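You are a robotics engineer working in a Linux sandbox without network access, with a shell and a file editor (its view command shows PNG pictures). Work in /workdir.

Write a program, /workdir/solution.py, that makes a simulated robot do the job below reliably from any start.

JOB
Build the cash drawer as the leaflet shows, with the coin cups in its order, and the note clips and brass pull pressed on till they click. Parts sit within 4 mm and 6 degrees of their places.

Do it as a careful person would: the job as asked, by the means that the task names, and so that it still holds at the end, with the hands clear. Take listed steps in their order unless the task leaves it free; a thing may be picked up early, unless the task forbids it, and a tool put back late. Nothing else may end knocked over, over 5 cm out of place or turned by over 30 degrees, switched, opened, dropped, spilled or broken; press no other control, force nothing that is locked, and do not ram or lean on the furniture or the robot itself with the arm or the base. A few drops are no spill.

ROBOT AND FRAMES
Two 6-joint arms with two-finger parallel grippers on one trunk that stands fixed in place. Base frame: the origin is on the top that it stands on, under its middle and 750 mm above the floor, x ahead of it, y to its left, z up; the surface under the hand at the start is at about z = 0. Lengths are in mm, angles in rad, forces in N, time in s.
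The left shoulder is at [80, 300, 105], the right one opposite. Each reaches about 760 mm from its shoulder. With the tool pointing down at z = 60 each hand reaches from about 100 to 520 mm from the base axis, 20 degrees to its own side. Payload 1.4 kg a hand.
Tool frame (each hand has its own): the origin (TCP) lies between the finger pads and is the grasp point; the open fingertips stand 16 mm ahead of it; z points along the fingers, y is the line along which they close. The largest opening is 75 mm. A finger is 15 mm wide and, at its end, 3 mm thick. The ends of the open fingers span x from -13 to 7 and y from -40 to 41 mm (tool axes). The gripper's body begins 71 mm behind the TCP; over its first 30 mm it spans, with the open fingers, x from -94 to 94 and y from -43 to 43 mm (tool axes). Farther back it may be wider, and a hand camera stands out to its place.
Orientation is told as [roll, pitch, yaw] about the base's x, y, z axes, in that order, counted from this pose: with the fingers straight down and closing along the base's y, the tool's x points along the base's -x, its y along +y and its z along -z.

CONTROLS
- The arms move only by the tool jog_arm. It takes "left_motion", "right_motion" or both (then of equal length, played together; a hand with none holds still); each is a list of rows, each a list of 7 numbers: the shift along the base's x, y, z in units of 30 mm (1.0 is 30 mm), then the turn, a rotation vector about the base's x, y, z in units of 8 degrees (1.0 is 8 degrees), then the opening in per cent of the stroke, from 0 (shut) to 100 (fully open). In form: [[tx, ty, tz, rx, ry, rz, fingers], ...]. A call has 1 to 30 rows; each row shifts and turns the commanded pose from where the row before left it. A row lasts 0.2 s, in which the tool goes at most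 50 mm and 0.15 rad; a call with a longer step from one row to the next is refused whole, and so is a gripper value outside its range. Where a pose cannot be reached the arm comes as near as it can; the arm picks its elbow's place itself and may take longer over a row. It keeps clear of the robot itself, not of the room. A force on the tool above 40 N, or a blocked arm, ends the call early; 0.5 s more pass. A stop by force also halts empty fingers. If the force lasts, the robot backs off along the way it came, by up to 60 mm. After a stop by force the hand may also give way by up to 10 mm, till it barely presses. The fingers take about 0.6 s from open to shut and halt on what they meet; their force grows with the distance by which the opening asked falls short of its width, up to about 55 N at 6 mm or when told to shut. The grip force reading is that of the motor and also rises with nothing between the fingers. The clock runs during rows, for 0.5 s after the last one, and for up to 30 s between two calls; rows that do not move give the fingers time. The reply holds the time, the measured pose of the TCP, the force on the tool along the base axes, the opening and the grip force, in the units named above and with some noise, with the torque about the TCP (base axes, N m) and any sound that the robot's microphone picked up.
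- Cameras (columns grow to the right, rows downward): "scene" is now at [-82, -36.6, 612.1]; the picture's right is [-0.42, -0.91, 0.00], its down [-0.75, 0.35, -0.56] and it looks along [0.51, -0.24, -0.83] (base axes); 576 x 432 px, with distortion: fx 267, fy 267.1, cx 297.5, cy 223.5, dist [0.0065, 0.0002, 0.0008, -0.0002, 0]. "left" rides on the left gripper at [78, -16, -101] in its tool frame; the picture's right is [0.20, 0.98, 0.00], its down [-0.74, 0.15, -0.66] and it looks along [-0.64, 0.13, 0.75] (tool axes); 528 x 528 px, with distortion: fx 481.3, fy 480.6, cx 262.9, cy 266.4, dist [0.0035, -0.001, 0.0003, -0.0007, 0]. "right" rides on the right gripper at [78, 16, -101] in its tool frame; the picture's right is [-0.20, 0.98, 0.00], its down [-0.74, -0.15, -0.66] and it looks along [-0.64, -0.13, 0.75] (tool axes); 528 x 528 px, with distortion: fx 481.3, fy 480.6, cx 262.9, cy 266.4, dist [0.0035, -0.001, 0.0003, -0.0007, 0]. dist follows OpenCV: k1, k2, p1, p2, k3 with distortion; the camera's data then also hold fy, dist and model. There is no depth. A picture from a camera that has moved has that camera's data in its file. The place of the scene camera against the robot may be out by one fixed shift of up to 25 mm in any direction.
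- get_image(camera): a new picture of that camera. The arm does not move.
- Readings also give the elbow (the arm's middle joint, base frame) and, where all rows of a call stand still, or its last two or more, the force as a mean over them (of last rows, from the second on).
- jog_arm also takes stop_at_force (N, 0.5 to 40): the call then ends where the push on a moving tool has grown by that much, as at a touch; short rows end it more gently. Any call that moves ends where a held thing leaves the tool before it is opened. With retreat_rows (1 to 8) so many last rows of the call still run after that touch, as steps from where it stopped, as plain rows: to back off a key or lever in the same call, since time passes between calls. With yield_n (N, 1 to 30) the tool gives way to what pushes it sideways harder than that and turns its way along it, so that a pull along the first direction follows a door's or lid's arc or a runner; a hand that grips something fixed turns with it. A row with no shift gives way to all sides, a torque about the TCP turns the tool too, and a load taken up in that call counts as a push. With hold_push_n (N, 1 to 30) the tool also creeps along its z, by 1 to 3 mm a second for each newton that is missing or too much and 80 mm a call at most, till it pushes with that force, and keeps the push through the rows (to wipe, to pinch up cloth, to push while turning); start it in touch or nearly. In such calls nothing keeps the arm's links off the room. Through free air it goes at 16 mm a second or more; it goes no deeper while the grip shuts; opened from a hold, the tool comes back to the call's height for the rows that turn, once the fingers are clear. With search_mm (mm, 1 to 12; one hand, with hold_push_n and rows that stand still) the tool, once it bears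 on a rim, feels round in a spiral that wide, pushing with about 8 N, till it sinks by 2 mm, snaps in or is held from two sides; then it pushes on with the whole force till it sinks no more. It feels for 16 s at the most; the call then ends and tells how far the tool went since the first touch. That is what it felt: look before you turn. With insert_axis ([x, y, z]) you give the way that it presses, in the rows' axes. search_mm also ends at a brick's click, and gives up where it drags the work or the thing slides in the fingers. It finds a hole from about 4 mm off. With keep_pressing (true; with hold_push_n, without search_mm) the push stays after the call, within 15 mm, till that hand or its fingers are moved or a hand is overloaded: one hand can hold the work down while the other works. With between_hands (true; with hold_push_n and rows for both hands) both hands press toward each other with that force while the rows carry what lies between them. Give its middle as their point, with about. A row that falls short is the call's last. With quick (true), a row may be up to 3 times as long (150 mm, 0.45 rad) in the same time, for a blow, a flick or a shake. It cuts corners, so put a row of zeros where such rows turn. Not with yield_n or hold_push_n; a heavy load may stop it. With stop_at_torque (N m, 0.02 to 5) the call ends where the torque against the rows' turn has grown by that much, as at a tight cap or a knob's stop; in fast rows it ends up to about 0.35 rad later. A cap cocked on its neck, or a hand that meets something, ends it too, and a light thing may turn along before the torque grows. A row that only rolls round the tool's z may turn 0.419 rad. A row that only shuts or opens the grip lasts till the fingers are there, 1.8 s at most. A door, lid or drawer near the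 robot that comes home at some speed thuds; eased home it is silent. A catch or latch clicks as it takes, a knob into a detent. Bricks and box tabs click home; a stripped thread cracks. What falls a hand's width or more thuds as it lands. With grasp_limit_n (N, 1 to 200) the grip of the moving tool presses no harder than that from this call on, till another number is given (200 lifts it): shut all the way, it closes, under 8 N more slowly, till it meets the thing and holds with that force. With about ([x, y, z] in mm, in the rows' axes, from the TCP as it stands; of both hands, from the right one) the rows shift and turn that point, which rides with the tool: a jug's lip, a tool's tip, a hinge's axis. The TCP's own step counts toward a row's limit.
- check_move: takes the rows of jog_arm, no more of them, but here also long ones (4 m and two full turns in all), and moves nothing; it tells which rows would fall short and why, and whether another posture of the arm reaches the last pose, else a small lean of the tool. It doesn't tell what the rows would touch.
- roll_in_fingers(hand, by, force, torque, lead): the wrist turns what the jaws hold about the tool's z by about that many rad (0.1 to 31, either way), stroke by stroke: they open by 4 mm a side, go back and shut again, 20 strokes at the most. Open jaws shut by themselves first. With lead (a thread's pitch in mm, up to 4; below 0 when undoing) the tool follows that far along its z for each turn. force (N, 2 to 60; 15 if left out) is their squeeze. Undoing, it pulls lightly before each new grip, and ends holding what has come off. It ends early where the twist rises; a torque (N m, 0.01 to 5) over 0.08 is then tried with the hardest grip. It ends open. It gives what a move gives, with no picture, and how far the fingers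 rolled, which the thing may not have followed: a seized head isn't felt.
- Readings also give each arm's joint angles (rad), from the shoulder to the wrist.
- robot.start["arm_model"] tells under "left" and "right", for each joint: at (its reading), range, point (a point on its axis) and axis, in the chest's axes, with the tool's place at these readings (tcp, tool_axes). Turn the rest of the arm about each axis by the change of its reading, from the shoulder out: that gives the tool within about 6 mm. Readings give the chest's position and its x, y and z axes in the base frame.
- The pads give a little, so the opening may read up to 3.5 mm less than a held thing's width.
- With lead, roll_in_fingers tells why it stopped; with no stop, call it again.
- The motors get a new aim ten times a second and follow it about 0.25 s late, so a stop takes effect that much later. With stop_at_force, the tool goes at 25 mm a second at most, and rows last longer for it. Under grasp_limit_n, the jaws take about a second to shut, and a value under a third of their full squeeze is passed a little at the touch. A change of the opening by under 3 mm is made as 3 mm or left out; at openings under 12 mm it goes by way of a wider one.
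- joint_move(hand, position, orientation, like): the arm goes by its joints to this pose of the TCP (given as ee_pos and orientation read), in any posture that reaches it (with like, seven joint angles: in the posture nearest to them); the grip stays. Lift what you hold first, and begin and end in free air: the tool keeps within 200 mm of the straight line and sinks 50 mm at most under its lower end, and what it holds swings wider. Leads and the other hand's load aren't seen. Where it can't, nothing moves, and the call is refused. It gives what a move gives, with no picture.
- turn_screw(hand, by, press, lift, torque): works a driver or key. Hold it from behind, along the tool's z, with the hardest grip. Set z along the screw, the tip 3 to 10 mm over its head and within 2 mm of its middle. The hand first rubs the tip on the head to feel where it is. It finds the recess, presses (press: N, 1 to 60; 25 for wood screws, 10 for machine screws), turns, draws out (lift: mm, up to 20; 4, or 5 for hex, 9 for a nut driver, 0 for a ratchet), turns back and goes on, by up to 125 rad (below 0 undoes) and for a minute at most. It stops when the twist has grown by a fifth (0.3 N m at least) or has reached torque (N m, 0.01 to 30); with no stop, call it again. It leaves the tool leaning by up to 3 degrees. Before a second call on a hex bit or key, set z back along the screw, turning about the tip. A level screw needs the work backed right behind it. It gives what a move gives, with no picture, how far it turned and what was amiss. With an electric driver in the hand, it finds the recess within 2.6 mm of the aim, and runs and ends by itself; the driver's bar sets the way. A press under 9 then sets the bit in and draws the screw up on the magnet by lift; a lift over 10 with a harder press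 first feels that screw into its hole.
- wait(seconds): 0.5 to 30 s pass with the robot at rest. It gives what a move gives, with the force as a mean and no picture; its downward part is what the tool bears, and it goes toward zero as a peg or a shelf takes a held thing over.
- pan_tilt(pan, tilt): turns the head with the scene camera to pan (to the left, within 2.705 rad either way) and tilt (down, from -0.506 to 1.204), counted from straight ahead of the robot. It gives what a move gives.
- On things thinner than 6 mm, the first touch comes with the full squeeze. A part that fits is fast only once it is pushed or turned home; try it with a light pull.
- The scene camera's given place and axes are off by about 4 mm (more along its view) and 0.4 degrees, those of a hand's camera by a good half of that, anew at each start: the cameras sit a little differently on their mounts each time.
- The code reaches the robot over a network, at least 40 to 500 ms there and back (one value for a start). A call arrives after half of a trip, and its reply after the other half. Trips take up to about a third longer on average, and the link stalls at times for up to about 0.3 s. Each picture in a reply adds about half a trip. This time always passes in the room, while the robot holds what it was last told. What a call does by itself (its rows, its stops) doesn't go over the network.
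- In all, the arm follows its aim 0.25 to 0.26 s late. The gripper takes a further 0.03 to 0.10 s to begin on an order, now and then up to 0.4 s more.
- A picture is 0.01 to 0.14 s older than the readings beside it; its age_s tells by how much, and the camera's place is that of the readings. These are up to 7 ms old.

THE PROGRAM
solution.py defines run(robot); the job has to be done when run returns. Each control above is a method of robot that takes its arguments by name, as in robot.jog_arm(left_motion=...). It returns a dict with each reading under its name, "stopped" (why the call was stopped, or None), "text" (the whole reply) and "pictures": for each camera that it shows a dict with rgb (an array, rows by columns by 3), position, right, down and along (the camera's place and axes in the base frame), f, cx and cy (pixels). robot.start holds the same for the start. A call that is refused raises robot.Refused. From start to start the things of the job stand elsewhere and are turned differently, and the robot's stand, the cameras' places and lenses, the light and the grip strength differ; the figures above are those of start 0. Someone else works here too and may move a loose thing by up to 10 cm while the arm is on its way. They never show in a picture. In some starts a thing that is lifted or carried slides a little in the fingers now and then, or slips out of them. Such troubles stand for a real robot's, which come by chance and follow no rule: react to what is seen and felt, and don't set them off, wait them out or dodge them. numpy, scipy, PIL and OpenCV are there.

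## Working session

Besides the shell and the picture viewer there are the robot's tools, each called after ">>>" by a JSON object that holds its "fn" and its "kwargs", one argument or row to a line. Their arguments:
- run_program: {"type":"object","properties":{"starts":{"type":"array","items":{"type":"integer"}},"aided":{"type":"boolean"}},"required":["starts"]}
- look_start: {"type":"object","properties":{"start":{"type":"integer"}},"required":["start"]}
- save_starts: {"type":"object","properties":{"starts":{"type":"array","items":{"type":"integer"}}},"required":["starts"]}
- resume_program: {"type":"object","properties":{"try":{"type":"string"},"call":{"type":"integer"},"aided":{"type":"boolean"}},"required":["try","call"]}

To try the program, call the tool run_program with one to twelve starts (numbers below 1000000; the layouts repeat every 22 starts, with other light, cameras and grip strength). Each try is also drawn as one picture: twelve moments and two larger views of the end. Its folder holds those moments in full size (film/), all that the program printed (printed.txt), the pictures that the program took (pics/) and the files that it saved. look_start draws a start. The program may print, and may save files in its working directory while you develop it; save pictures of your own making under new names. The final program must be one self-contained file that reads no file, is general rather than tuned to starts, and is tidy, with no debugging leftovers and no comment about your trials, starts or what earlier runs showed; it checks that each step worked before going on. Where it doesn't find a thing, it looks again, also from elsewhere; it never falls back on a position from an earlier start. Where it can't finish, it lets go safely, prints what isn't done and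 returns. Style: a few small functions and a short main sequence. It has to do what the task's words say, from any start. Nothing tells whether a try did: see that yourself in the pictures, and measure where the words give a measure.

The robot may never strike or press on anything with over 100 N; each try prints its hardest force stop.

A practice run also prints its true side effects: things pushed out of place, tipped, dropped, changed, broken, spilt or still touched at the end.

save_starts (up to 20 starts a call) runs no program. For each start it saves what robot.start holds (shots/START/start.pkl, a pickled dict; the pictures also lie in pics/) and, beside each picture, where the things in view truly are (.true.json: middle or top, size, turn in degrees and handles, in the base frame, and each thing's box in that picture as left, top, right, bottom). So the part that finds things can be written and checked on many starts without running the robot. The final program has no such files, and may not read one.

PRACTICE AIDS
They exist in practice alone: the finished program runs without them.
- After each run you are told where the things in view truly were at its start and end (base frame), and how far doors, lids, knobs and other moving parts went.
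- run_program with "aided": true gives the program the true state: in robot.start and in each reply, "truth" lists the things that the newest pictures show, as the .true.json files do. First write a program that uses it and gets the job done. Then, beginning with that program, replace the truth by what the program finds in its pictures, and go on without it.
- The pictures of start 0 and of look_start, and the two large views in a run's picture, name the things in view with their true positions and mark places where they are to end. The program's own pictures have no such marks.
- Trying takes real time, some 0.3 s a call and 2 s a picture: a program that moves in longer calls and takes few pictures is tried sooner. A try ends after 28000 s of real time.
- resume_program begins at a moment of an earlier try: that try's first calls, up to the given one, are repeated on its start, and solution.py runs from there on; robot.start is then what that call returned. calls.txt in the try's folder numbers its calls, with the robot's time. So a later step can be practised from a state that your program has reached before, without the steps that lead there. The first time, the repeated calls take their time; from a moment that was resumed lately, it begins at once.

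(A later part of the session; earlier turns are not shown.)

```bash
cd /workdir; cat src/d_vision.py src/e_world.py src/g_steps.py
```

```text
# ---------------------------------------------------------------- pictures

DIRECTIONS = 12
LOG_COLOUR = np.array([[0.33, 0.33, 0.33], [1, 0, -1], [0.7, -1.4, 0.7]], np.float32)


class Outline(SimpleNamespace):
    """Pieces of visible edges: points and runs in the camera's frame, pixels, normals, weights."""


class View:
    """An undistorted picture. `scene` lists what is in it, as (node, shape) pairs."""

    def __init__(self, picture, camera, scene):
        self.camera, self.scene, self.maps = camera, scene, {}
        self.focal = np.array([picture['f'], picture.get('fy', picture['f'])])
        self.centre = np.array([picture['cx'], picture['cy']])
        self.size = np.array(picture['rgb'].shape[1::-1])
        K = np.c_[np.r_[np.diag(self.focal), [[0, 0]]], np.r_[self.centre, 1]]
        grid = cv2.initUndistortRectifyMap(K, np.array(picture.get('dist', np.zeros(5))), None, K, self.size, cv2.CV_32FC1)
        self.rgb = cv2.remap(picture['rgb'], *grid, cv2.INTER_CUBIC, borderMode=cv2.BORDER_REPLICATE)
        self.colour = np.log(self.rgb.astype(np.float32) + 20) @ LOG_COLOUR.T
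        self.open = np.ones(self.size[::-1], np.uint8)

    def pixels(self, points):
        return points[..., :2] / np.maximum(points[..., 2:], 5) * self.focal + self.centre

    def project(self, points):
        return self.pixels(apply(inv(self.camera.pose), points))

    def rays(self, pixels):
        return np.c_[(pixels - self.centre) / self.focal, np.ones(len(pixels))]

    def on_level(self, pixels, z):
        """Where the rays of pixels meet a height."""
        T = self.camera.pose
        rays = self.rays(pixels) @ T[:3, :3].T
        return T[:3, 3] + rays * (z - T[2, 3]) / np.minimum(rays[:, 2:], -1e-3)

    def lookup(self, image, pixels):
        """Values of an image at pixels, zero outside it."""
        u, v = np.moveaxis(np.rint(pixels).astype(int), -1, 0)
        inside = (u >= 0) & (v >= 0) & (u < self.size[0]) & (v < self.size[1])
        return image[v * inside, u * inside] * inside

    def paint(self, image, shape, T, value):
        for corners in shape.solids:
            points = apply(inv(self.camera.pose) @ T, corners)
            if points[:, 2].max() > 20:
                cv2.fillConvexPoly(image, cv2.convexHull(np.rint(self.pixels(points)).astype(np.int32)), value)
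        return image

    def cast(self, placed, pixels):
        """Depth, normal and index of the nearest of (shape, pose) pairs under each pixel."""
        rays = self.rays(pixels)
        depth, normal, index = np.full(len(rays), 1e5), np.zeros((len(rays), 3)), np.full(len(rays), -1)
        for k, (shape, T) in enumerate(placed):
            for corners, planes in zip(shape.solids, shape.planes):
                points = apply(T, corners)
                if points[:, 2].max() < 5:
                    continue
                drawn = self.pixels(points)
                near = np.nonzero(((pixels >= drawn.min(0)) & (pixels <= drawn.max(0))).all(1) | (points[:, 2].min() < 5))[0]
                if not len(near):
                    continue
                normals = planes[:, :3] @ T[:3, :3].T
                slope = rays[near] @ normals.T + 1e-12
                meet = (normals @ T[:3, 3] - planes[:, 3]) / slope
                entries = np.where(slope < 0, meet, -1e9)
                entry = entries.max(1)
                hit = (entry > 0) & (entry < np.where(slope < 0, 1e9, meet).min(1)) & (entry < depth[near])
                depth[near[hit]], normal[near[hit]], index[near[hit]] = entry[hit], normals[entries.argmax(1)[hit]], k
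        return depth, normal, index

    def outline(self, bodies, piece=10, beyond=0):
        """The edges of bodies that should show; `beyond` widens the picture and sees through the robot."""
        to_camera = inv(self.camera.pose)
        scene = [(body, body.shape) for body in bodies]
        scene += [(node, shape) for node, shape in self.scene if node not in bodies and (not beyond or isinstance(node, Body))]
        placed = [(shape, to_camera @ node.pose) for node, shape in scene]
        columns = []
        for k, (shape, T) in enumerate(placed[:len(bodies)]):
            points, runs, edge = shape.edge_pieces(piece * np.median(norm(apply(T, shape.corners))) / self.focal[0])
            columns.append((points, apply(T, points), runs @ T[:3, :3].T, edge, np.full(len(edge), k), edge >= shape.solid_edges))
        local, points, runs, edge, body, drawn = (np.concatenate(column) for column in zip(*columns))
        pixels = self.pixels(points)
        along = self.pixels(points + runs) - pixels
        keep = (points[:, 2] > 20) & (norm(along) > 0.8)
        keep &= ((pixels > 2 - beyond) & (pixels < self.size - 3 + beyond)).all(1) if beyond else self.lookup(self.open, pixels) > 0
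        keep = np.nonzero(keep)[0]
        across = along[keep, ::-1] * [1, -1] / norm(along[keep])[:, None]
        probes = (pixels[keep] + np.array([0, -0.7, 0.7, -3, 3])[:, None, None] * across).reshape(-1, 2)
        depth, normal, index = self.cast(placed, probes)
        hits, normal = (self.rays(probes) * depth[:, None]).reshape(5, -1, 3), normal.reshape(5, -1, 3)
        index = index.reshape(5, -1)

        def differ(a, b):
            bent = ((normal[a] * normal[b]).sum(1) < 0.85) | (np.abs(((hits[a] - hits[b]) * normal[a]).sum(1)) > 1.2)
            return (index[a] != index[b]) | (index[a] >= 0) & bent
        shows = (hits[0, :, 2] > points[keep, 2] - 0.5) & (differ(1, 2) | drawn[keep]) & (index[1:3] == body[keep]).any(0)
        shows = np.nonzero(shows)[0]
        shows = shows[np.unique(np.c_[pixels[keep] / 2, np.abs(across[:, 0]) * 3][shows].round(), axis=0, return_index=True)[1]]
        weight = np.minimum(1, norm(along[keep]) * 2 / piece) * np.where(differ(1, 3) | differ(2, 4), 0.3, 1)
        keep = keep[shows]
        return Outline(local=local[keep], points=points[keep], runs=runs[keep], pixels=pixels[keep], along=along[keep],
                       across=across[shows], weight=weight[shows], edge=edge[keep], body=body[keep])

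    def edges_near(self, outline, reach):
        """Offsets and strengths of the four clearest picture edges across each piece."""
        steps = np.arange(-reach - 1.5, reach + 1.51, 0.5)
        grid = (outline.pixels[:, None, None] + steps[:, None, None] * outline.across[:, None, None]
                + np.linspace(-0.8, 0.8, 5)[:, None] * outline.along[:, None, None]).astype(np.float32)
        flat = grid.reshape(len(grid), -1, 2)
        colour = cv2.remap(self.colour, flat, None, cv2.INTER_LINEAR).reshape(*grid.shape[:3], 3).mean(2)
        usable = cv2.remap(self.open, flat, None, cv2.INTER_NEAREST).reshape(grid.shape[:3]).min(2)
        change = norm(colour[:, 4:] - colour[:, :-4]) * usable[:, 2:-2]
        a, b, c = change[:, :-2], change[:, 1:-1], change[:, 2:]
        strength = np.where((b > a) & (b >= c) & (a > 0) & (c > 0), b, 0)
        offset = steps[3:-3] + 0.25 * (a - c) / np.minimum(a - 2 * b + c, -1e-9) * (strength > 0)
        best = np.argsort(-strength, axis=1)[:, :4]
        return np.take_along_axis(offset, best, 1), np.take_along_axis(strength, best, 1)

    def edge_maps(self, blur):
        """Edge strength by direction, spread over `blur` pixels and near zero on average."""
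        if None not in self.maps:
            smooth = cv2.GaussianBlur(self.colour, (0, 0), 0.8)
            dx, dy = cv2.Sobel(smooth, -1, 1, 0, ksize=1), cv2.Sobel(smooth, -1, 0, 1, ksize=1)
            y, x = np.mgrid[-5:6, -5:6]
            maps = []
            for angle in np.arange(DIRECTIONS) * np.pi / DIRECTIONS:
                c, s = float(np.cos(angle)), float(np.sin(angle))
                kernel = np.exp(-((x * c + y * s) / 0.6) ** 2 / 2 - ((y * c - x * s) / 3) ** 2 / 2)
                maps.append(cv2.transform(cv2.filter2D(dx * c + dy * s, -1, kernel / kernel.sum()) ** 2, np.ones((1, 3))))
            maps = np.array(maps)
            self.maps[None] = maps / (maps + 0.005) * (maps / (maps.max(0) + 1e-9)) ** 3 * self.open
        if blur not in self.maps:
            usable, window, maps = self.open.astype(np.float32), (20 + 6 * blur,) * 2, []
            for strength in self.maps[None]:
                strength = cv2.GaussianBlur(cv2.dilate(strength, np.ones((blur // 2 * 2 + 1,) * 2)), (0, 0), blur * 0.6)
                maps.append((strength - 0.7 * cv2.blur(strength * usable, window) / (cv2.blur(usable, window) + 1e-3)) * usable)
            self.maps[blur] = np.pad(maps, ((0, 0), (1, 1), (1, 1)))
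        return self.maps[blur]

    def edge_score(self, outline, moves, blur):
        """How well an outline lies on picture edges after each of some moves in the camera's frame."""
        maps, count, scores = self.edge_maps(blur), len(outline.points), []
        ends = np.r_[outline.points, outline.points + outline.runs]
        ends = np.c_[ends, np.ones(2 * count)].T.astype(np.float32)
        lens = np.c_[np.r_[np.diag(self.focal), [[0, 0]]], np.r_[self.centre, 1], np.zeros(3)]
        for first in range(0, len(moves), 400):
            u, v, depth = ((lens @ moves[first:first + 400]).astype(np.float32) @ ends).swapaxes(0, 1)
            u, v = u / np.maximum(depth, 5), v / np.maximum(depth, 5)
            angle = np.arctan2(u[:, count:] - u[:, :count], v[:, :count] - v[:, count:])
            rows = np.clip(v[:, :count] + 1.5, 0, self.size[1] + 1).astype(int)
            columns = np.clip(u[:, :count] + 1.5, 0, self.size[0] + 1).astype(int)
            scores.append(maps[np.rint(angle * (DIRECTIONS / np.pi)).astype(int) % DIRECTIONS, rows, columns] @ outline.weight)
        return np.concatenate(scores)

    def relative(self, body):
        """A body's pose in the camera's frame, and how its twist there depends on the filter's state."""
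        T = inv(self.camera.pose) @ body.pose
        return T, adjoint(T) @ body.jacobian() - self.camera.jacobian()

    def slopes(self, outline):
        """Pixels across each piece for each part of a twist in the camera's frame."""
        scaled = outline.across * self.focal / outline.points[:, 2:]
        slope = np.c_[scaled, -(scaled * outline.points[:, :2]).sum(1) / outline.points[:, 2]]
        return np.c_[slope, np.cross(outline.points, slope)]


def anneal(score, size, blurs, first=3000, keep=40, children=25):
    """Maximises score(samples of a unit normal, blur), from coarse to fine."""
    random = np.random.default_rng(0)
    samples, step = np.r_[np.zeros((1, size)), random.normal(size=(first, size))], 0.35
    for blur in blurs:
        best = samples[np.argsort(-score(samples, blur))[:keep]]
        jumps = random.normal(size=(keep, children, size)) * random.uniform(0.2, 1.3, (keep, children, 1)) * step
        samples, step = np.r_[best, (best[:, None] + jumps).reshape(-1, size)], step * 0.72
    return samples[score(samples, blurs[-1]).argmax()]


def coarse_state(view, bodies):
    """The filter state that best lays the bodies, taken as one, on the picture's edges."""
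    kalman = view.camera.kalman
    outline = view.outline(bodies, piece=14, beyond=40)
    if len(outline.points) < 6:
        return kalman.x
    T, J = view.relative(bodies[np.bincount(outline.body, outline.weight).argmax()])
    cov, slopes = J @ kalman.cov @ J.T, view.slopes(outline)
    doubt = np.sqrt(np.percentile(((slopes @ cov) * slopes).sum(1), 75))
    if doubt < 2:
        return kalman.x
    pivot = pose(*outline.points.mean(0))
    J = adjoint(inv(pivot)) @ J
    root = np.linalg.cholesky(J @ kalman.cov @ J.T + np.eye(6) * 1e-10)

    def score(samples, blur):
        moves = pivot @ from_twist(samples @ root.T) @ inv(pivot)
        return view.edge_score(outline, moves, blur) - 0.25 * (samples ** 2).sum(1)
    best = anneal(score, 6, [blur for blur in (10, 10, 6, 6, 4, 4, 2, 2, 1, 1) if blur < doubt], int(min(4000, doubt * 200)))
    return kalman.x + kalman.cov @ J.T @ np.linalg.solve(root.T, best)


def fit(view, bodies, least=0.4, roughness=0.2):
    """Corrects the filter by the edges of bodies. Returns each body's share of edges found and edges due.

    The correction is kept only if the share of all is at least `least`.
    """
    kalman = view.camera.kalman
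    prior, support = kalman.x, {body: (0, 0) for body in bodies}
    kalman.x = coarse_state(view, bodies)
    for reach, gate in (6, 2.5), (4, 1.4), (3, 0.8):
        outline = view.outline(bodies)
        if outline.weight.sum() < 3:
            kalman.x = prior
            return support
        offsets, strengths = view.edges_near(outline, reach)
        strengths = strengths ** 2 / (strengths ** 2 + 0.06 ** 2) * np.sqrt(strengths / (strengths.max(1, keepdims=True) + 1e-9))
        shown, member = np.unique(outline.body, return_inverse=True)
        J = np.vstack([view.relative(bodies[k])[1] for k in shown])
        H = (np.eye(len(shown))[member][:, :, None] * view.slopes(outline)[:, None]).reshape(len(member), -1)
        _, edge, count = np.unique(outline.edge * 100 + member, return_inverse=True, return_counts=True)
        variance = gate ** 2 + np.minimum(count[edge], 8) * (roughness * view.focal[0] / outline.points[:, 2]) ** 2
        cov, start, step = J @ kalman.cov @ J.T, J @ (kalman.x - prior), np.zeros(len(J))
        for width in np.linspace(1.5, 1, 6) * gate:
            odds = strengths * np.exp(-0.5 * ((offsets - (H @ step)[:, None]) / width) ** 2)
            found = odds.sum(1) / (odds.sum(1) + 0.15)
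            weighted = H.T * found * outline.weight / variance
            gain = np.linalg.inv(np.eye(len(J)) + weighted @ H @ cov)
            pull = gain @ weighted @ ((odds * offsets).sum(1) / (odds.sum(1) + 1e-9) + H @ start)
            step = cov @ pull - start
        kalman.x = prior + kalman.cov @ J.T @ pull
    for k, body in enumerate(bodies):
        weight = outline.weight * (outline.body == k)
        support[body] = (weight @ found / max(weight.sum(), 1e-9), weight.sum())
    if np.average(found, weights=outline.weight) < least:
        kalman.x = prior
    else:
        link = kalman.cov @ J.T
        shrink = link @ gain @ weighted @ H @ link.T
        kalman.cov = kalman.cov - (shrink + shrink.T) / 2
    return support


# ---------------------------------------------------------------- the workplace

class Body(Node):
    """A thing on the table. `known`: it has a place; `sure`: that place can guide a camera."""

    def __init__(self, kalman, name, kind, goal=None):
        super().__init__(kalman)
        self.name, self.kind, self.shape, self.goal = name, kind, kind.shape, goal
        self.known = self.sure = self.fitted = False

    def lay(self, T, sigma, parent=None):
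        """Puts the body at a pose in the world, with doubts along the world's axes."""
        upright = inv(T) @ pose(*apply(T, [self.shape.middle])[0])
        self.known, self.sure = True, False
        return self.put(inv(parent.pose) @ T if parent else T, spread(sigma, upright), parent)


class World:
    """The robot, the things and what is known of them."""

    def __init__(self, robot):
        self.robot, self.kalman, self.random = robot, Filter(), np.random.default_rng(0)
        self.arms = left, right = [Arm(robot, side, self.kalman) for side in ('left', 'right')]
        left.other, right.other = right, left
        mast = Node(self.kalman).put(np.eye(4), spread([12, 12, 12, 0, 0, 0]))
        self.head = Node(self.kalman).put(np.eye(4), spread([3, 3, 5, 0.3, 0.3, 0.3]), mast)
        self.bodies = []
        self.case, self.rack, self.holder = self.add('case', CASE), self.add('rack', RACK), self.add('clip holder', HOLDER)
        self.back = self.add('back board', BACK, pose(93, 0, 34))
        self.rail = self.add('cross rail', RAIL, pose(-42.5, 0, 25))
        self.dividers = [self.add('divider', DIVIDER, pose(-6.5, y, 31)) for y in (46, -46)]
        self.front = self.add('oak front', FRONT, pose(-112.7, 0, 41))
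        self.cups = [self.add(f'{name} cup', CUP) for name in ('white', 'yellow', 'red', 'green', 'blue', 'black')]
        self.clips = [self.add('note clip', CLIP, pose(93, y, 60)) for y in (0, 92, -92)]
        self.pull = self.add('brass pull', PULL, pose(-112.7, 0, 71))

    def add(self, name, kind, goal=None):
        self.bodies.append(Body(self.kalman, name, kind, goal))
        return self.bodies[-1]

    def things(self, *but):
        """All that stands in the room besides the arms, as (node, shape) pairs."""
        around = [(SimpleNamespace(pose=self.case.pose), SURROUNDINGS)] * self.case.known
        return [(body, body.shape) for body in self.bodies if body.known and body not in but] + around + [(ORIGIN, MAST)]

    # ---- seeing

    def snap(self, arm=None):
        """A picture from a hand or from the head, with the robot masked out."""
        name = arm.side if arm else 'scene'
        picture = self.robot.get_image(camera=name)['pictures'][name]
        if arm:
            robot = [(arm, finger_shape(round(arm.width), 1.5)), (arm, PALM)] + arm.other.solids()
        else:
            self.head.base = picture_pose(picture)
            robot = self.arms[0].solids() + self.arms[1].solids() + [(ORIGIN, MAST)]
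        bodies = [(body, body.shape) for body in self.bodies if body.known]
        view = View(picture, arm.camera if arm else self.head, bodies + robot)
        for node, shape in robot:
            view.paint(view.open, shape, node.pose, 0)
        view.open = cv2.erode(view.open, np.ones((7, 7)), borderValue=0)
        for holder in self.arms:
            if holder.load:
                load = view.paint(np.zeros_like(view.open), holder.load.shape, holder.load.pose, 1)
                view.open[4:-4, 4:-4] |= cv2.dilate(load, np.ones((15, 15)))[4:-4, 4:-4]
        return view

    def orient(self, view, *but):
        """Corrects the camera by the things whose places are sure; true if the picture bore that out."""
        marks = [body for body in self.bodies if body.sure and body not in but and not isinstance(body.parent, Arm)]
        shares, weights = np.transpose(list(fit(view, marks).values()))
        return weights.sum() > 20 and np.average(shares, weights=weights) >= 0.4

    # ---- keeping clear

    def room(self, arm, q, opening=None, but=(), load=None):
        """The least gap between the room and the arm with its load, for each set of joint angles.

        `load` is a (shape, pose in the hand) pair and stands for what the arm holds.
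        """
        load = load or arm.load and (arm.load.shape, arm.load.local)
        groups = [finger_shape(round(arm.width if opening is None else opening)).skin(7), HAND.skin(22)]
        groups += [apply(load[1], load[0].skin(9))] if load else []
        points = apply(arm.forward(q), np.vstack(groups))
        shoulder, elbow, *_ = joints = arm.links(q).swapaxes(0, 1)
        upper = (elbow - shoulder)[:, None]
        along = np.clip(((points - shoulder[:, None]) * upper).sum(-1) / (upper ** 2).sum(-1), -0.4, 1)
        gaps = np.minimum(points[..., 2], norm(points - shoulder[:, None] - along[..., None] * upper) - 52).min(1)
        bones = np.concatenate([np.linspace(a, b, 6, axis=1) for a, b in zip(joints[1:], joints[2:])], axis=1)
        for node, shape in self.things(arm.load, *but) + ([] if arm.other in but else arm.other.solids()):
            T = inv(node.pose)
            near = norm(points.mean(1) - apply(node.pose, [shape.middle])) < shape.radius + 330
            gaps[near] = np.minimum(gaps[near], shape.gap(apply(T, points[near])).min(1))
            gaps = np.minimum(gaps, shape.gap(apply(T, bones), 75.0).min(1) - 45)
        return gaps

    def is_clear(self, arm, way):
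        """Whether a way keeps its distance from everything, as far as its ends allow."""
        counts = np.ceil(norm(np.diff(way, axis=0)) / 0.06).astype(int)
        path = np.vstack([way[:1]] + [np.linspace(a, b, n + 1)[1:] for a, b, n in zip(way, way[1:], counts)])
        gone = np.r_[0, np.cumsum(norm(np.diff(path, axis=0)))]
        first, last = self.room(arm, path[[0, -1]]) - 2
        due = np.minimum(18, np.minimum(first + gone * 20, last + (gone[-1] - gone) * 20))
        return all((self.room(arm, path[k::3]) >= due[k::3]).all() for k in range(min(3, len(path))))

    def ways(self, arm, goal):
        """Ways to joint angles, from the straight one to ever wider ones."""
        ends = np.array([arm.q, goal])
        tools = arm.forward(ends)
        levels = np.maximum(tools[:, 2, 3], tools[:, 2, 3].max() + np.array([[-1000], [0], [25], [55], [90], [130]]))
        raised = np.tile(tools, (len(levels), 1, 1, 1))
        raised[..., 2, 3] = levels
        raised = arm.solve(raised, ends, lever=30)[0]
        yield ends
        for up, over in raised[1:]:
            yield np.array([arm.q, up, over, goal])
        for k in range(150):
            up, over = raised[self.random.integers(len(raised))]
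            via = (up + over) / 2 + self.random.normal(size=6) * [0.5, 0.7, 0.7, 0.7, 0.3, 0.8] * (0.3 + k / 100)
            yield np.array([arm.q, up, np.clip(via, *(arm.limits + [0.05, -0.05]).T), over, goal])

    def travel(self, arm, goal):
        """Moves an arm to joint angles without touching anything; the other arm makes way if it must."""
        for _ in range(2):
            for way in self.ways(arm, goal):
                if self.is_clear(arm, way):
                    return arm.glide(way[1:])
            if arm.other.load or self.is_parked(arm.other):
                break
            self.park(arm.other)
        raise Trouble(f'no free way for the {arm.side} arm')

    def is_parked(self, arm):
        return norm(arm.q[:3] - PARKED[:3]) < 0.2

    def park(self, *arms):
        for arm in arms or self.arms:
            if not self.is_parked(arm):
                self.travel(arm, np.r_[PARKED, arm.q[5]])

    def viewpoints(self, arm, point, distance, but, room):
        """Joint angles from which a hand's camera sees a point, and what it costs to go there."""
        sight = np.array([78 - 0.48 * distance, 0, 0.88 * distance - 101])
        tools = np.array([pose(*point, yaw=yaw) @ pose(roll=roll, pitch=pitch) @ TOOL_DOWN @ pose(*-sight)
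                          for yaw in range(0, 360, 20) for pitch in (-30, -15, 0, 15) for roll in (-20, 0, 20)])
        q, miss = arm.solve(tools)
        q, tools = q[miss < 6], tools[miss < 6]
        if not len(q):
            return q, np.zeros(0)
        lines = np.linspace(apply(tools, [arm.mount[:3, 3]])[:, 0], point, 20, axis=1)[:, :-1]
        seen = np.min([shape.gap(apply(inv(node.pose), lines)).min(1) for node, shape in self.things(*but)], 0)
        good = (self.room(arm, q, 75, but=[arm.other]) > room) & (tools[:, 2, 3] > 70)
        return q[good], (norm((q - arm.q) * [1, 1, 1, 1, 1, 0.5]) + np.maximum(0, 15 - seen) / 6)[good]

    def look(self, arms, point, distance=210, but=(), avoid=(), room=18):
        """Takes a picture of a point with the hand that comes to it best, away from viewpoints to avoid."""
        options = []
        for arm in arms:
            for factor in 1, 1.25, 1.6:
                q, cost = self.viewpoints(arm, point, distance * factor, but, room)
                eyes = apply(arm.forward(q), [arm.mount[:3, 3]])[:, 0]
                cost += sum(np.maximum(0, 6 - norm(eyes - eye) / 25) for eye in avoid) + 4 * (factor - 1)
                options += [(c, arm, angles) for c, angles in zip(cost + self.is_parked(arm), q)]
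        if not options:
            raise Trouble('no hand can see the place')
        _, arm, q = min(options, key=lambda option: option[0])
        if self.room(arm, q[None], 75)[0] < room:
            self.park(arm.other)
        self.travel(arm, q)
        if arm.grip < 100:
            arm.open(75)
        return self.snap(arm)


PARKED = np.array([-1.75, 0.0, 1.55, 1.1, 1.57])


# ---------------------------------------------------------------- handling

def calibrate(world, arm):
    """Learns an arm's errors from pictures of the fixed things, taken from several sides."""
    marks = [(world.case, [x, y, 30]) for x in (70, -70) for y in (130, -130)]
    marks += [(world.rack, [0, 60, 30]), (world.rack, [-30, -60, 30]), (world.holder, [-30, -50, 30])]
    points = [apply(body.pose, [point])[0] for body, point in marks if body.known]
    points = sorted(points, key=lambda point: norm(point - arm.points[0] - [220, 0, 0]))[:3]
    eyes, good, bad = [], 0, 0
    for point in points * 5:
        view = world.look([arm], point, 260, [body for body, _ in marks], eyes, 18 if good > 1 else 28)
        eyes.append(arm.camera.pose[:3, 3])
        good, bad = (good + 1, 0) if world.orient(view) else (good, bad + 1)
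        if good == 5:
            return
        if bad == 2:
            arm.forget()
            good = bad = 0
    raise Trouble(f'the {arm.side} arm could not be calibrated')


def hold(arm, part, grasp):
    """Makes the part ride in the hand, square between the pads."""
    local = inv(arm.pose) @ part.pose
    error = to_twist(local @ grasp.pose) * [1, 0, 1, 0, 1, 0]
    local = from_twist(error) @ inv(grasp.pose)
    part.put(local, spread([1.5, 0.3, 1.5, 0.7, 1.5, 0.5], inv(local)), arm)
    arm.load, part.sure = part, False
```

```bash
cd /workdir; cat dev.py x1.py x2.py fake.py ov.py build.py
```

```text
"""development wrapper: logging, checkpoints, truth"""
import os
os.environ.setdefault('OPENBLAS_NUM_THREADS','1')
import sys,pickle,time,io,copy,numpy as np,cv2
import sol
from sol import *
np.set_printoptions(precision=2,suppress=True,linewidth=200)
REG={id(v):k for k,v in vars(sol).items() if k.isupper() and isinstance(v,(SimpleNamespace,Shape))}
REG.update({id(v.shape):k+'.shape' for k,v in vars(sol).items() if k.isupper() and hasattr(v,'grasps')})
class Proxy:
    def __init__(s,robot,n=0): s._r=robot; s.start=robot.start; s.Refused=robot.Refused; s.n=n; s.truth=robot.start.get('truth'); s.t=0; s.pic=None
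    def __getattr__(s,k):
        f=getattr(s._r,k)
        def g(**kw):
            r=f(**kw); s.n+=1
            if isinstance(r,dict):
                if r.get('truth'): s.truth=r['truth']
                s.t=r.get('time_s',s.t)
                if k=='get_image': s.pic=r['pictures'][kw['camera']]; s.picn=s.n; s.cam=kw['camera']
                elif k=='jog_arm':
                    extra=[l for l in r['text'].split('\n') if l and not l.startswith(('left','right','time_s','chest','head'))]
                    if extra: print('   [%d] %s'%(s.n,' / '.join(extra)[:300]))
            return r
        return g
class P(pickle.Pickler):
    def persistent_id(s,o):
        if isinstance(o,Proxy): return 'robot'
        return REG.get(id(o))
def dump(o,f):
    with open(f,'wb') as h: P(h).dump(o)
def load(f,robot=None):
    class U(pickle.Unpickler):
        def persistent_load(s,k): return robot if k=='robot' else eval(k,vars(sol))
    return U(open(f,'rb')).load()
def overlay(view,bodies=None,scale=1):
    im=cv2.resize(view.rgb,None,fx=scale,fy=scale,interpolation=cv2.INTER_CUBIC)
    m=cv2.resize(view.open,None,fx=scale,fy=scale,interpolation=cv2.INTER_NEAREST)==0; im[m]=im[m]//2+[40,0,0]
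    bodies=bodies or [n for n,_ in view.scene if isinstance(n,Body)]
    if bodies:
        o=view.outline(bodies,piece=8)
        for uv,t,w,b in zip(o.pixels,o.along,o.weight,o.body):
            p,q=[tuple(np.round(((uv+k*t*.55+.5)*scale-.5)*16).astype(int)) for k in(-1,1)]
            cv2.line(im,p,q,(0,255,0) if bodies[b].sure else (255,0,255),1,cv2.LINE_AA,4)
    return im if view.size[0]!=view.size[1] else im[::-1,::-1]
S=SimpleNamespace(world=None,quiet=False)
_fit,_snap=sol.fit,World.snap
def snap(self,arm=None):
    v=_snap(self,arm); r=self.robot
    if isinstance(r,Proxy):
        pic=dict(r.pic); pic['rgb']=cv2.imencode('.png',pic['rgb'])[1]; v.n=r.n
        dump((self,arm,pic),'v%04d.pkl'%r.n)
    return v
def fit(view,bodies,*a,**k):
    t=time.time(); before=view.camera.pose; loc={b:b.local for b in bodies}; out=_fit(view,bodies,*a,**k)
    d=to_twist(inv(before)@view.camera.pose); n=getattr(view,'n',0)
    def moved(b):
        e=to_twist(inv(loc[b])@b.local); return '' if norm(e[:3])<.5 and norm(e[3:])<.01 else ' d%.1f/%.1f'%(norm(e[:3]),np.degrees(norm(e[3:])))
    if not S.quiet: print('  fit %d cam %.1fmm %.2fdeg %.1fs '%(n,norm(d[:3]),np.degrees(norm(d[3:])),time.time()-t)+', '.join('%s %.2f/%d%s'%(b.name[:7],s,w,moved(b)) for b,(s,w) in out.items() if w>1))
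    if n: cv2.imwrite('o%04d.jpg'%n,overlay(view)[...,::-1],[1,92])
    return out
sol.fit=fit; World.snap=snap
def replay(f):
    """world and view as they were when the picture was taken"""
    class R:
        def get_image(s,camera): return {'pictures':{camera:pic}}
    w,arm,pic=load(f,R()); pic['rgb']=cv2.imdecode(pic['rgb'],1)
    return w,arm,_snap(w,arm)
def checkpoint(w,tag,extra=None):
    dump((w,extra),'ck%04d.pkl'%w.robot.n); print('CHECKPOINT',tag,w.robot.n,'t=%.0f'%w.robot.t)
def resume(robot,run,n):
    return load('/workdir/runs/%s/ck%04d.pkl'%(run,n),Proxy(robot,n))
def show(T):
    return '(%.1f %.1f %.1f | %.2f %.2f %.2f)'%(*T[:3,3],*Rotation.from_matrix(T[:3,:3]).as_euler('xyz',degrees=True))
def calib(a):
    x=a.kalman.x; print(' ',a.side,'b',x[a.shift],'d',np.degrees(x[a.offset]),'k',x[a.scale]*100,'mount',x[a.camera.slots]*[1,1,1,57,57,57])
def truth_pose(t):
    T=pose(*t['centre'],yaw=t['yaw']+90); n=t['name']
    if 'cup' in n: return T@pose(z=-27)
    if 'clip' in n: return T@pose(39,0,17.5)
    if 'pull' in n: return T@pose(6.2,0,7)
    if 'divider' in n: return T@pose(yaw=-90)
    return T
def seed(w,things):
    """aided start: rough places from the truth"""
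    by=lambda k:[t for t in things if k in t['name']]
    d=min(by('divider'),key=lambda t:t['centre'][0])['centre']; cx,cy=d[0]+69,d[1]+345
    w.case.lay(pose(cx,cy),[.01,.01,.01,0,0,0]); w.rack.lay(pose(cx+16,cy-345),[3,3,.01,0,0,.5]); w.holder.lay(pose(cx+127,cy+315),[3,3,.01,0,0,.5])
    for b,t in zip([w.back,w.rail,*w.dividers,w.front],by('back')+by('rail')+by('divider')+by('front')):
        b.lay(truth_pose(t),[.7,2,.1,.1,1,.3],w.rack)
    for b in w.bodies: b.sure=b.known
    for b,t in list(zip(w.cups,by('cup')))+list(zip(w.clips,by('clip')))+list(zip([w.pull],by('pull'))):
        b.lay(truth_pose(t),[4,4,.3,.3,.3,4])
from dev import *
def pick(w,arm,part,up=55):
    G=np.array([g.pose for g in part.kind.grasps]); c=np.array([g.cost for g in part.kind.grasps]); goal=w.case.pose@part.goal
    miss=np.max([arm.solve(T@G)[1] for T in (part.pose,goal,pose(z=up)@goal)],0)
    g=part.kind.grasps[np.argmin(c+miss)]; print('grasp',show(g.pose),miss.min())
    w.travel(arm,arm.solve(part.pose@g.pose@pose(z=-60),lever=60)[0])
    v=w.snap(arm); w.orient(v)
    arm.open(g.width+22)
    arm.line(part.pose@g.pose@pose(z=-22)); v=w.snap(arm); w.orient(v)
    arm.line(part.pose@g.pose,10); print('settle',arm.settle(part.pose@g.pose,1.2),show(inv(part.pose@g.pose)@arm.pose))
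    arm.open(0); print('closed',arm.width,show(inv(part.pose@g.pose)@arm.pose))
    hold(arm,part,g); print('in hand',show(part.local@g.pose))
    v=w.snap(arm); w.orient(v); fit(v,[part]); print('in hand',show(part.local@g.pose))
    arm.line(pose(z=25)@arm.pose,12)
    part.doubt(spread([1,0,1,0,1,0],inv(part.local)))
    v=w.snap(arm); w.orient(v); fit(v,[part]); print('in hand',show(part.local@g.pose))
    return g
def hover(w,arm,part,g,up):
    tgt=lambda:w.case.pose@pose(z=up)@part.goal@inv(part.local)
    w.travel(arm,arm.solve(pose(z=12)@tgt(),lever=60)[0])
    part.doubt(spread([1,0,1,0,1,0],inv(part.local)))
    for k in range(3):
        arm.line(tgt(),8); ok=arm.settle(tgt())
        print('before',ok,show(inv(w.case.pose@part.goal)@part.pose))
        v=w.snap(arm); w.orient(v); fit(v,[part]); print('after',show(inv(w.case.pose@part.goal)@part.pose),'in hand',show(part.local@g.pose))
def run(robot):
    robot=Proxy(robot); w=World(robot); seed(w,robot.truth); L,R=w.arms
    calibrate(w,R); calib(R); checkpoint(w,'calibrated')
    g=pick(w,R,w.back); hover(w,R,w.back,g,57); calib(R); checkpoint(w,'hover',g)
    v=w.look([L],apply(w.case.pose,[[93,125,60]])[0],230,[w.case,w.back]); w.orient(v)
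    v=w.snap(); w.orient(v)
from dev import *
def run(robot):
    w,g=resume(robot,'010_start3',43); L,R=w.arms; part=w.back; a=R
    print('friction',a.friction*1000)
    rng=np.random.default_rng(0); base=w.case.pose@pose(z=66)@part.goal@inv(part.local)
    f=lambda v:' '.join('%5.1f'%x for x in v)
    def err(q): return f((a.q-q)*1000)+' |'+f(a.rates(q)[1]@(a.q-q)*[1,1,1,139,139,139])
    for mode in ('dither8','dither14','slow','line'):
        print(mode); E=[]
        for k in range(6):
            T=pose(*rng.normal(size=3)*2)@base; q=a.solve(T,a.q)[0]
            lift=a.rates(q)[1][:3].T@[0,0,1.1]/STIFFNESS
            if mode[:6]=='dither':
                n=int(mode[6:]); amp=np.linspace(2.0,.7,n)[:,None]*a.friction*[1,1,-1,1,1,1]*(-1)**np.arange(n)[:,None]
                a.send(a.evened(list(q+lift+amp)+[q+lift]*2))
            elif mode=='slow':
                s=np.array([1,1,-1,1,1,1]); a.follow([q-s*.015],20,still=0); a.follow([q],1.0)
            else:
                a.line(pose(z=12)@T,8); a.line(T,4)
            print(err(q),'| lead',f((a.command-a.q)*1000)); E.append(a.rates(q)[1]@(a.q-q)*[1,1,1,139,139,139])
        print('mean',f(np.mean(E,0)),'sd',f(np.std(E,0,ddof=1)))
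"""kinematic stand-in for the robot: no contact, blank pictures"""
from dev import *
import json,dev
class Fake:
    Refused=type('Refused',(Exception,),{})
    def __init__(s,n):
        s.start=pickle.load(open(f'/workdir/shots/{n}/start.pkl','rb'))
        s.start['truth']=json.load(open(f'/workdir/shots/{n}/pics/000_scene.true.json'))['things']
        k=Filter(); s.arms={h:Arm(s,h,k) for h in('left','right')}; s.T={h:a.forward(a.q,True) for h,a in s.arms.items()}; s.t=0; s.pics=0
        s.held={h:0 for h in s.arms}
    def reply(s):
        r=dict(stopped=None,text='',time_s=s.t)
        for h,a in s.arms.items():
            T=a.forward(a.q,True); r[h+'_ee_pos']=T[:3,3]; r[h+'_orientation']=Rotation.from_matrix((T@TOOL_DOWN)[:3,:3]).as_euler('xyz')
            r[h+'_joint angles']=np.insert(a.q,2,0); r[h+'_grip_width']=a.width; r[h+'_wrist_force']=[0,0,0]
        return r
    def jog_arm(s,left_motion=None,right_motion=None,**kw):
        for h,rows in(('left',left_motion),('right',right_motion)):
            if rows is None: continue
            a=s.arms[h]; assert len(rows)<=30
            for row in np.array(rows):
                assert norm(row[:3])*30<=50 and np.radians(norm(row[3:6])*8)<=.15,row
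                s.T[h][:3,3]+=row[:3]*30; s.T[h][:3,:3]=Rotation.from_rotvec(row[3:6]*8,degrees=True).as_matrix()@s.T[h][:3,:3]
                a.command=a.solve(s.T[h],a.command,margin=0,raw=True)[0]; a.q=np.clip(a.q,a.command-a.friction,a.command+a.friction); a.width=max(row[6]*.75,s.held[h]); s.t+=.2
        s.t+=.8; return s.reply()
    def wait(s,seconds): s.t+=seconds; return s.reply()
    def pan_tilt(s,pan,tilt): return s.reply()
    def get_image(s,camera): s.pics+=1; return dict(pictures={camera:s.start['pictures'][camera]})
def blind():
    World.snap=dev._snap; dev.checkpoint=lambda *a:0
    sol.fit=dev.fit=lambda v,b,*a,**k:{x:(1,50) for x in b}
if __name__=='__main__':
    blind(); os.chdir('tmp'); m=__import__(sys.argv[1]); t=time.time(); f=Fake(int(sys.argv[2])); m.run(f); print('sim',f.t,'pics',f.pics,'cpu',time.time()-t)
import sys,cv2,glob
from mont import mont
d=glob.glob('/workdir/runs/%03d_start%s'%(int(sys.argv[1].split(':')[0]),(sys.argv[1].split(':')+['*'])[1]))[0]
ids=[int(i) for i in sys.argv[2].split(',')]
mont([cv2.imread(d+'/o%04d.jpg'%i)[...,::-1] for i in ids],'/workdir/tmp/a.png',cols=int(sys.argv[3]) if len(sys.argv)>3 else 3,labels=ids,scale=float(sys.argv[4]) if len(sys.argv)>4 else 1)
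import glob,sys
src=''.join(open(f).read() for f in sorted(glob.glob('/workdir/src/*.py')))
open('/workdir/sol.py','w').write(src)
if len(sys.argv)>1: open('/workdir/solution.py','w').write(src)
```

```bash
cd /workdir; cat mont.py; cat runs/010_start3/printed.txt | tail -50; ls runs/010_start3 runs/010_start3/*/ | head -80
```

```text
import sys,pickle,cv2,numpy as np
def mont(ims,out,cols=4,labels=None,scale=1):
    ims=[cv2.resize(i,None,fx=scale,fy=scale,interpolation=cv2.INTER_CUBIC if scale>1 else cv2.INTER_AREA) if scale!=1 else i for i in ims]
    h=max(i.shape[0] for i in ims);w=max(i.shape[1] for i in ims)
    rows=(len(ims)+cols-1)//cols
    W=np.zeros((rows*h,min(cols,len(ims))*w,3),np.uint8)
    for k,i in enumerate(ims):
        i=np.ascontiguousarray(i)
        if labels: cv2.putText(i,str(labels[k]),(5,22),0,0.7,(255,255,0),2)
        W[(k//cols)*h:(k//cols)*h+i.shape[0],(k%cols)*w:(k%cols)*w+i.shape[1]]=i
    cv2.imwrite(out,W[:,:,::-1])
if __name__=='__main__':
    log,_=pickle.load(open(sys.argv[1],'rb'))
    ids=eval(sys.argv[2]); ids=[i for i in ids if i<len(log)]
    mont([log[i]['pic']['rgb'][::-1,::-1] for i in ids],'tmp/a.png',cols=int(sys.argv[3]) if len(sys.argv)>3 else 4,labels=ids,scale=float(sys.argv[4]) if len(sys.argv)>4 else 1)
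    print(len(log))
  fit 2 cam 16.3mm 7.31deg 0.8s rack 0.81/141, back bo 0.85/92, cross r 0.84/112, divider 0.78/60, divider 0.84/85, oak fro 0.77/46
  fit 4 cam 2.6mm 0.46deg 0.5s rack 0.79/83, back bo 0.84/73 d0.6/0.1, cross r 0.83/70 d0.5/0.0, divider 0.78/94, divider 0.81/87, oak fro 0.85/7 d0.6/0.1
  fit 6 cam 1.0mm 0.45deg 0.5s case 0.79/158, rack 0.68/18 d1.0/0.0, back bo 0.78/33, cross r 0.83/34, divider 0.84/7, oak fro 0.81/7
  fit 8 cam 1.9mm 0.21deg 0.5s case 0.80/26, rack 0.73/33, back bo 0.83/130, cross r 0.84/101, divider 0.82/68, divider 0.85/102, oak fro 0.79/81
  fit 10 cam 0.7mm 0.55deg 0.4s rack 0.74/56, back bo 0.78/100, cross r 0.80/88, divider 0.81/61, divider 0.82/70, oak fro 0.72/16
  right b [-28.85  -4.39   1.64] d [ 0.32 -0.46  0.2  -7.19 -0.38  1.91] k [-0.37  0.1  -0.1  -0.18 -0.48 -0.08] mount [ 1.01 -0.37 -1.6  -0.08 -0.03 -0.09]
CHECKPOINT calibrated 10 t=22
grasp (0.0 0.0 12.0 | 180.00 -16.00 90.00) 1.2954256803304452e-06
  fit 12 cam 1.2mm 0.14deg 0.4s rack 0.70/63, back bo 0.79/116, cross r 0.84/123, divider 0.65/25, divider 0.75/65, oak fro 0.74/83
  fit 15 cam 1.2mm 0.21deg 0.3s rack 0.60/24, back bo 0.84/121, cross r 0.79/70, divider 0.43/2, divider 0.79/53, oak fro 0.81/101
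settle False (-0.2 -1.0 0.1 | 0.39 0.18 0.03)
closed 11.4 (0.1 -1.1 -0.0 | 0.39 0.18 0.03)
in hand (-0.1 -0.0 0.0 | -0.00 -0.18 -0.00)
  fit 22 cam 1.2mm 0.16deg 0.3s rack 0.14/3, cross r 0.80/89, divider 0.74/53, oak fro 0.80/91
  fit 22 cam 0.0mm 0.00deg 0.1s back bo 0.83/65 d0.7/0.4
in hand (-0.8 0.1 -0.2 | -0.37 -0.16 0.03)
  fit 24 cam 0.8mm 0.15deg 0.1s rack 0.53/10, cross r 0.80/79, divider 0.73/12, divider 0.79/77, oak fro 0.79/122
  fit 24 cam 0.0mm 0.00deg 0.1s back bo 0.81/66
in hand (-0.8 0.1 -0.1 | -0.38 0.06 0.04)
before False (0.3 -0.4 56.2 | -0.11 -0.03 -0.00)
  fit 31 cam 2.4mm 0.44deg 0.2s case 0.79/67
  fit 31 cam 0.0mm 0.00deg 0.1s back bo 0.84/64
after (-0.7 -1.7 54.2 | -0.60 0.37 0.01) in hand (-1.0 0.1 -0.2 | -0.35 -0.22 0.02)
before False (-1.3 -1.2 54.4 | -0.11 0.48 -0.19)
  fit 37 cam 0.3mm 0.06deg 0.1s case 0.80/62
  fit 37 cam 0.0mm 0.00deg 0.1s back bo 0.84/65
after (-1.2 -1.3 54.2 | -0.18 0.50 -0.13) in hand (-0.9 0.1 -0.2 | -0.32 -0.26 0.02)
before False (1.6 -0.1 59.0 | 0.18 -0.31 0.26)
  fit 43 cam 0.3mm 0.11deg 0.1s case 0.78/70
  fit 43 cam 0.0mm 0.00deg 0.1s back bo 0.84/65
after (1.3 -0.1 58.7 | 0.12 -0.20 0.26) in hand (-0.9 0.1 -0.2 | -0.30 -0.27 0.02)
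  right b [-29.51  -3.74   5.89] d [ 0.16 -0.18  0.83 -8.03 -0.39  1.79] k [-0.47  0.17 -0.76  0.04 -0.48 -0.19] mount [ 0.49 -0.8  -1.4  -0.1   0.01 -0.08]
CHECKPOINT hover 43 t=65
  fit 45 cam 8.3mm 3.99deg 0.4s case 0.78/90, clip ho 0.79/59 d0.5/0.2
  fit 46 cam 16.5mm 0.25deg 0.3s case 0.72/6, rack 0.73/9, clip ho 0.72/6, cross r 0.85/3, divider 0.39/1, divider 0.47/1, oak fro 0.81/1
runs/010_start3:
calls.txt
ck0010.pkl
ck0043.pkl
film
film.png
o0002.jpg
o0004.jpg
o0006.jpg
o0008.jpg
o0010.jpg
o0012.jpg
o0015.jpg
o0022.jpg
o0024.jpg
o0031.jpg
o0037.jpg
o0043.jpg
o0045.jpg
o0046.jpg
pics
printed.txt
solution.py
v0002.pkl
v0004.pkl
v0006.pkl
v0008.pkl
v0010.pkl
v0012.pkl
v0015.pkl
v0022.pkl
v0024.pkl
v0031.pkl
v0037.pkl
v0043.pkl
v0045.pkl
v0046.pkl

runs/010_start3/film/:
00_0s.png
01_5s.png
02_14s.png
03_29s.png
04_34s.png
05_39s.png
06_46s.png
07_51s.png
08_56s.png
09_68s.png
10_68s.png
11_69s.png

runs/010_start3/pics/:
000_left.json
000_left.png
000_right.json
000_right.png
000_scene.json
000_scene.png
002_right.json
002_right.png
005_right.json
005_right.png
008_right.json
008_right.png
010_right.json
010_right.png
013_right.json
013_right.png
015_right.json
015_right.png
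019_right.json
019_right.png
028_right.json
028_right.png
030_right.json
030_right.png
039_right.json
039_right.png
046_right.json
```

View /workdir/start0/pics/000_scene.png

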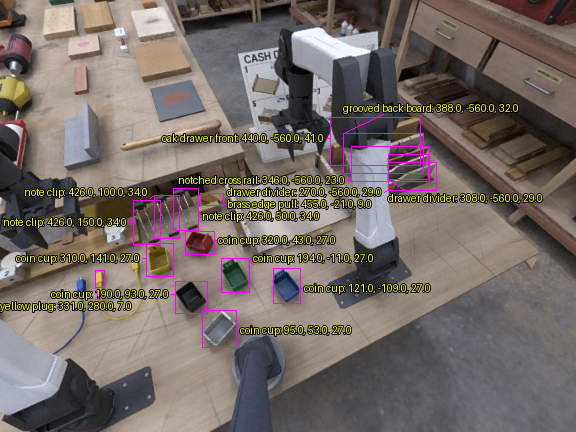

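```bash
cd /workdir; python ov.py 10 15,22,43,45,46,12 3 1
```

```text
(no output)
```

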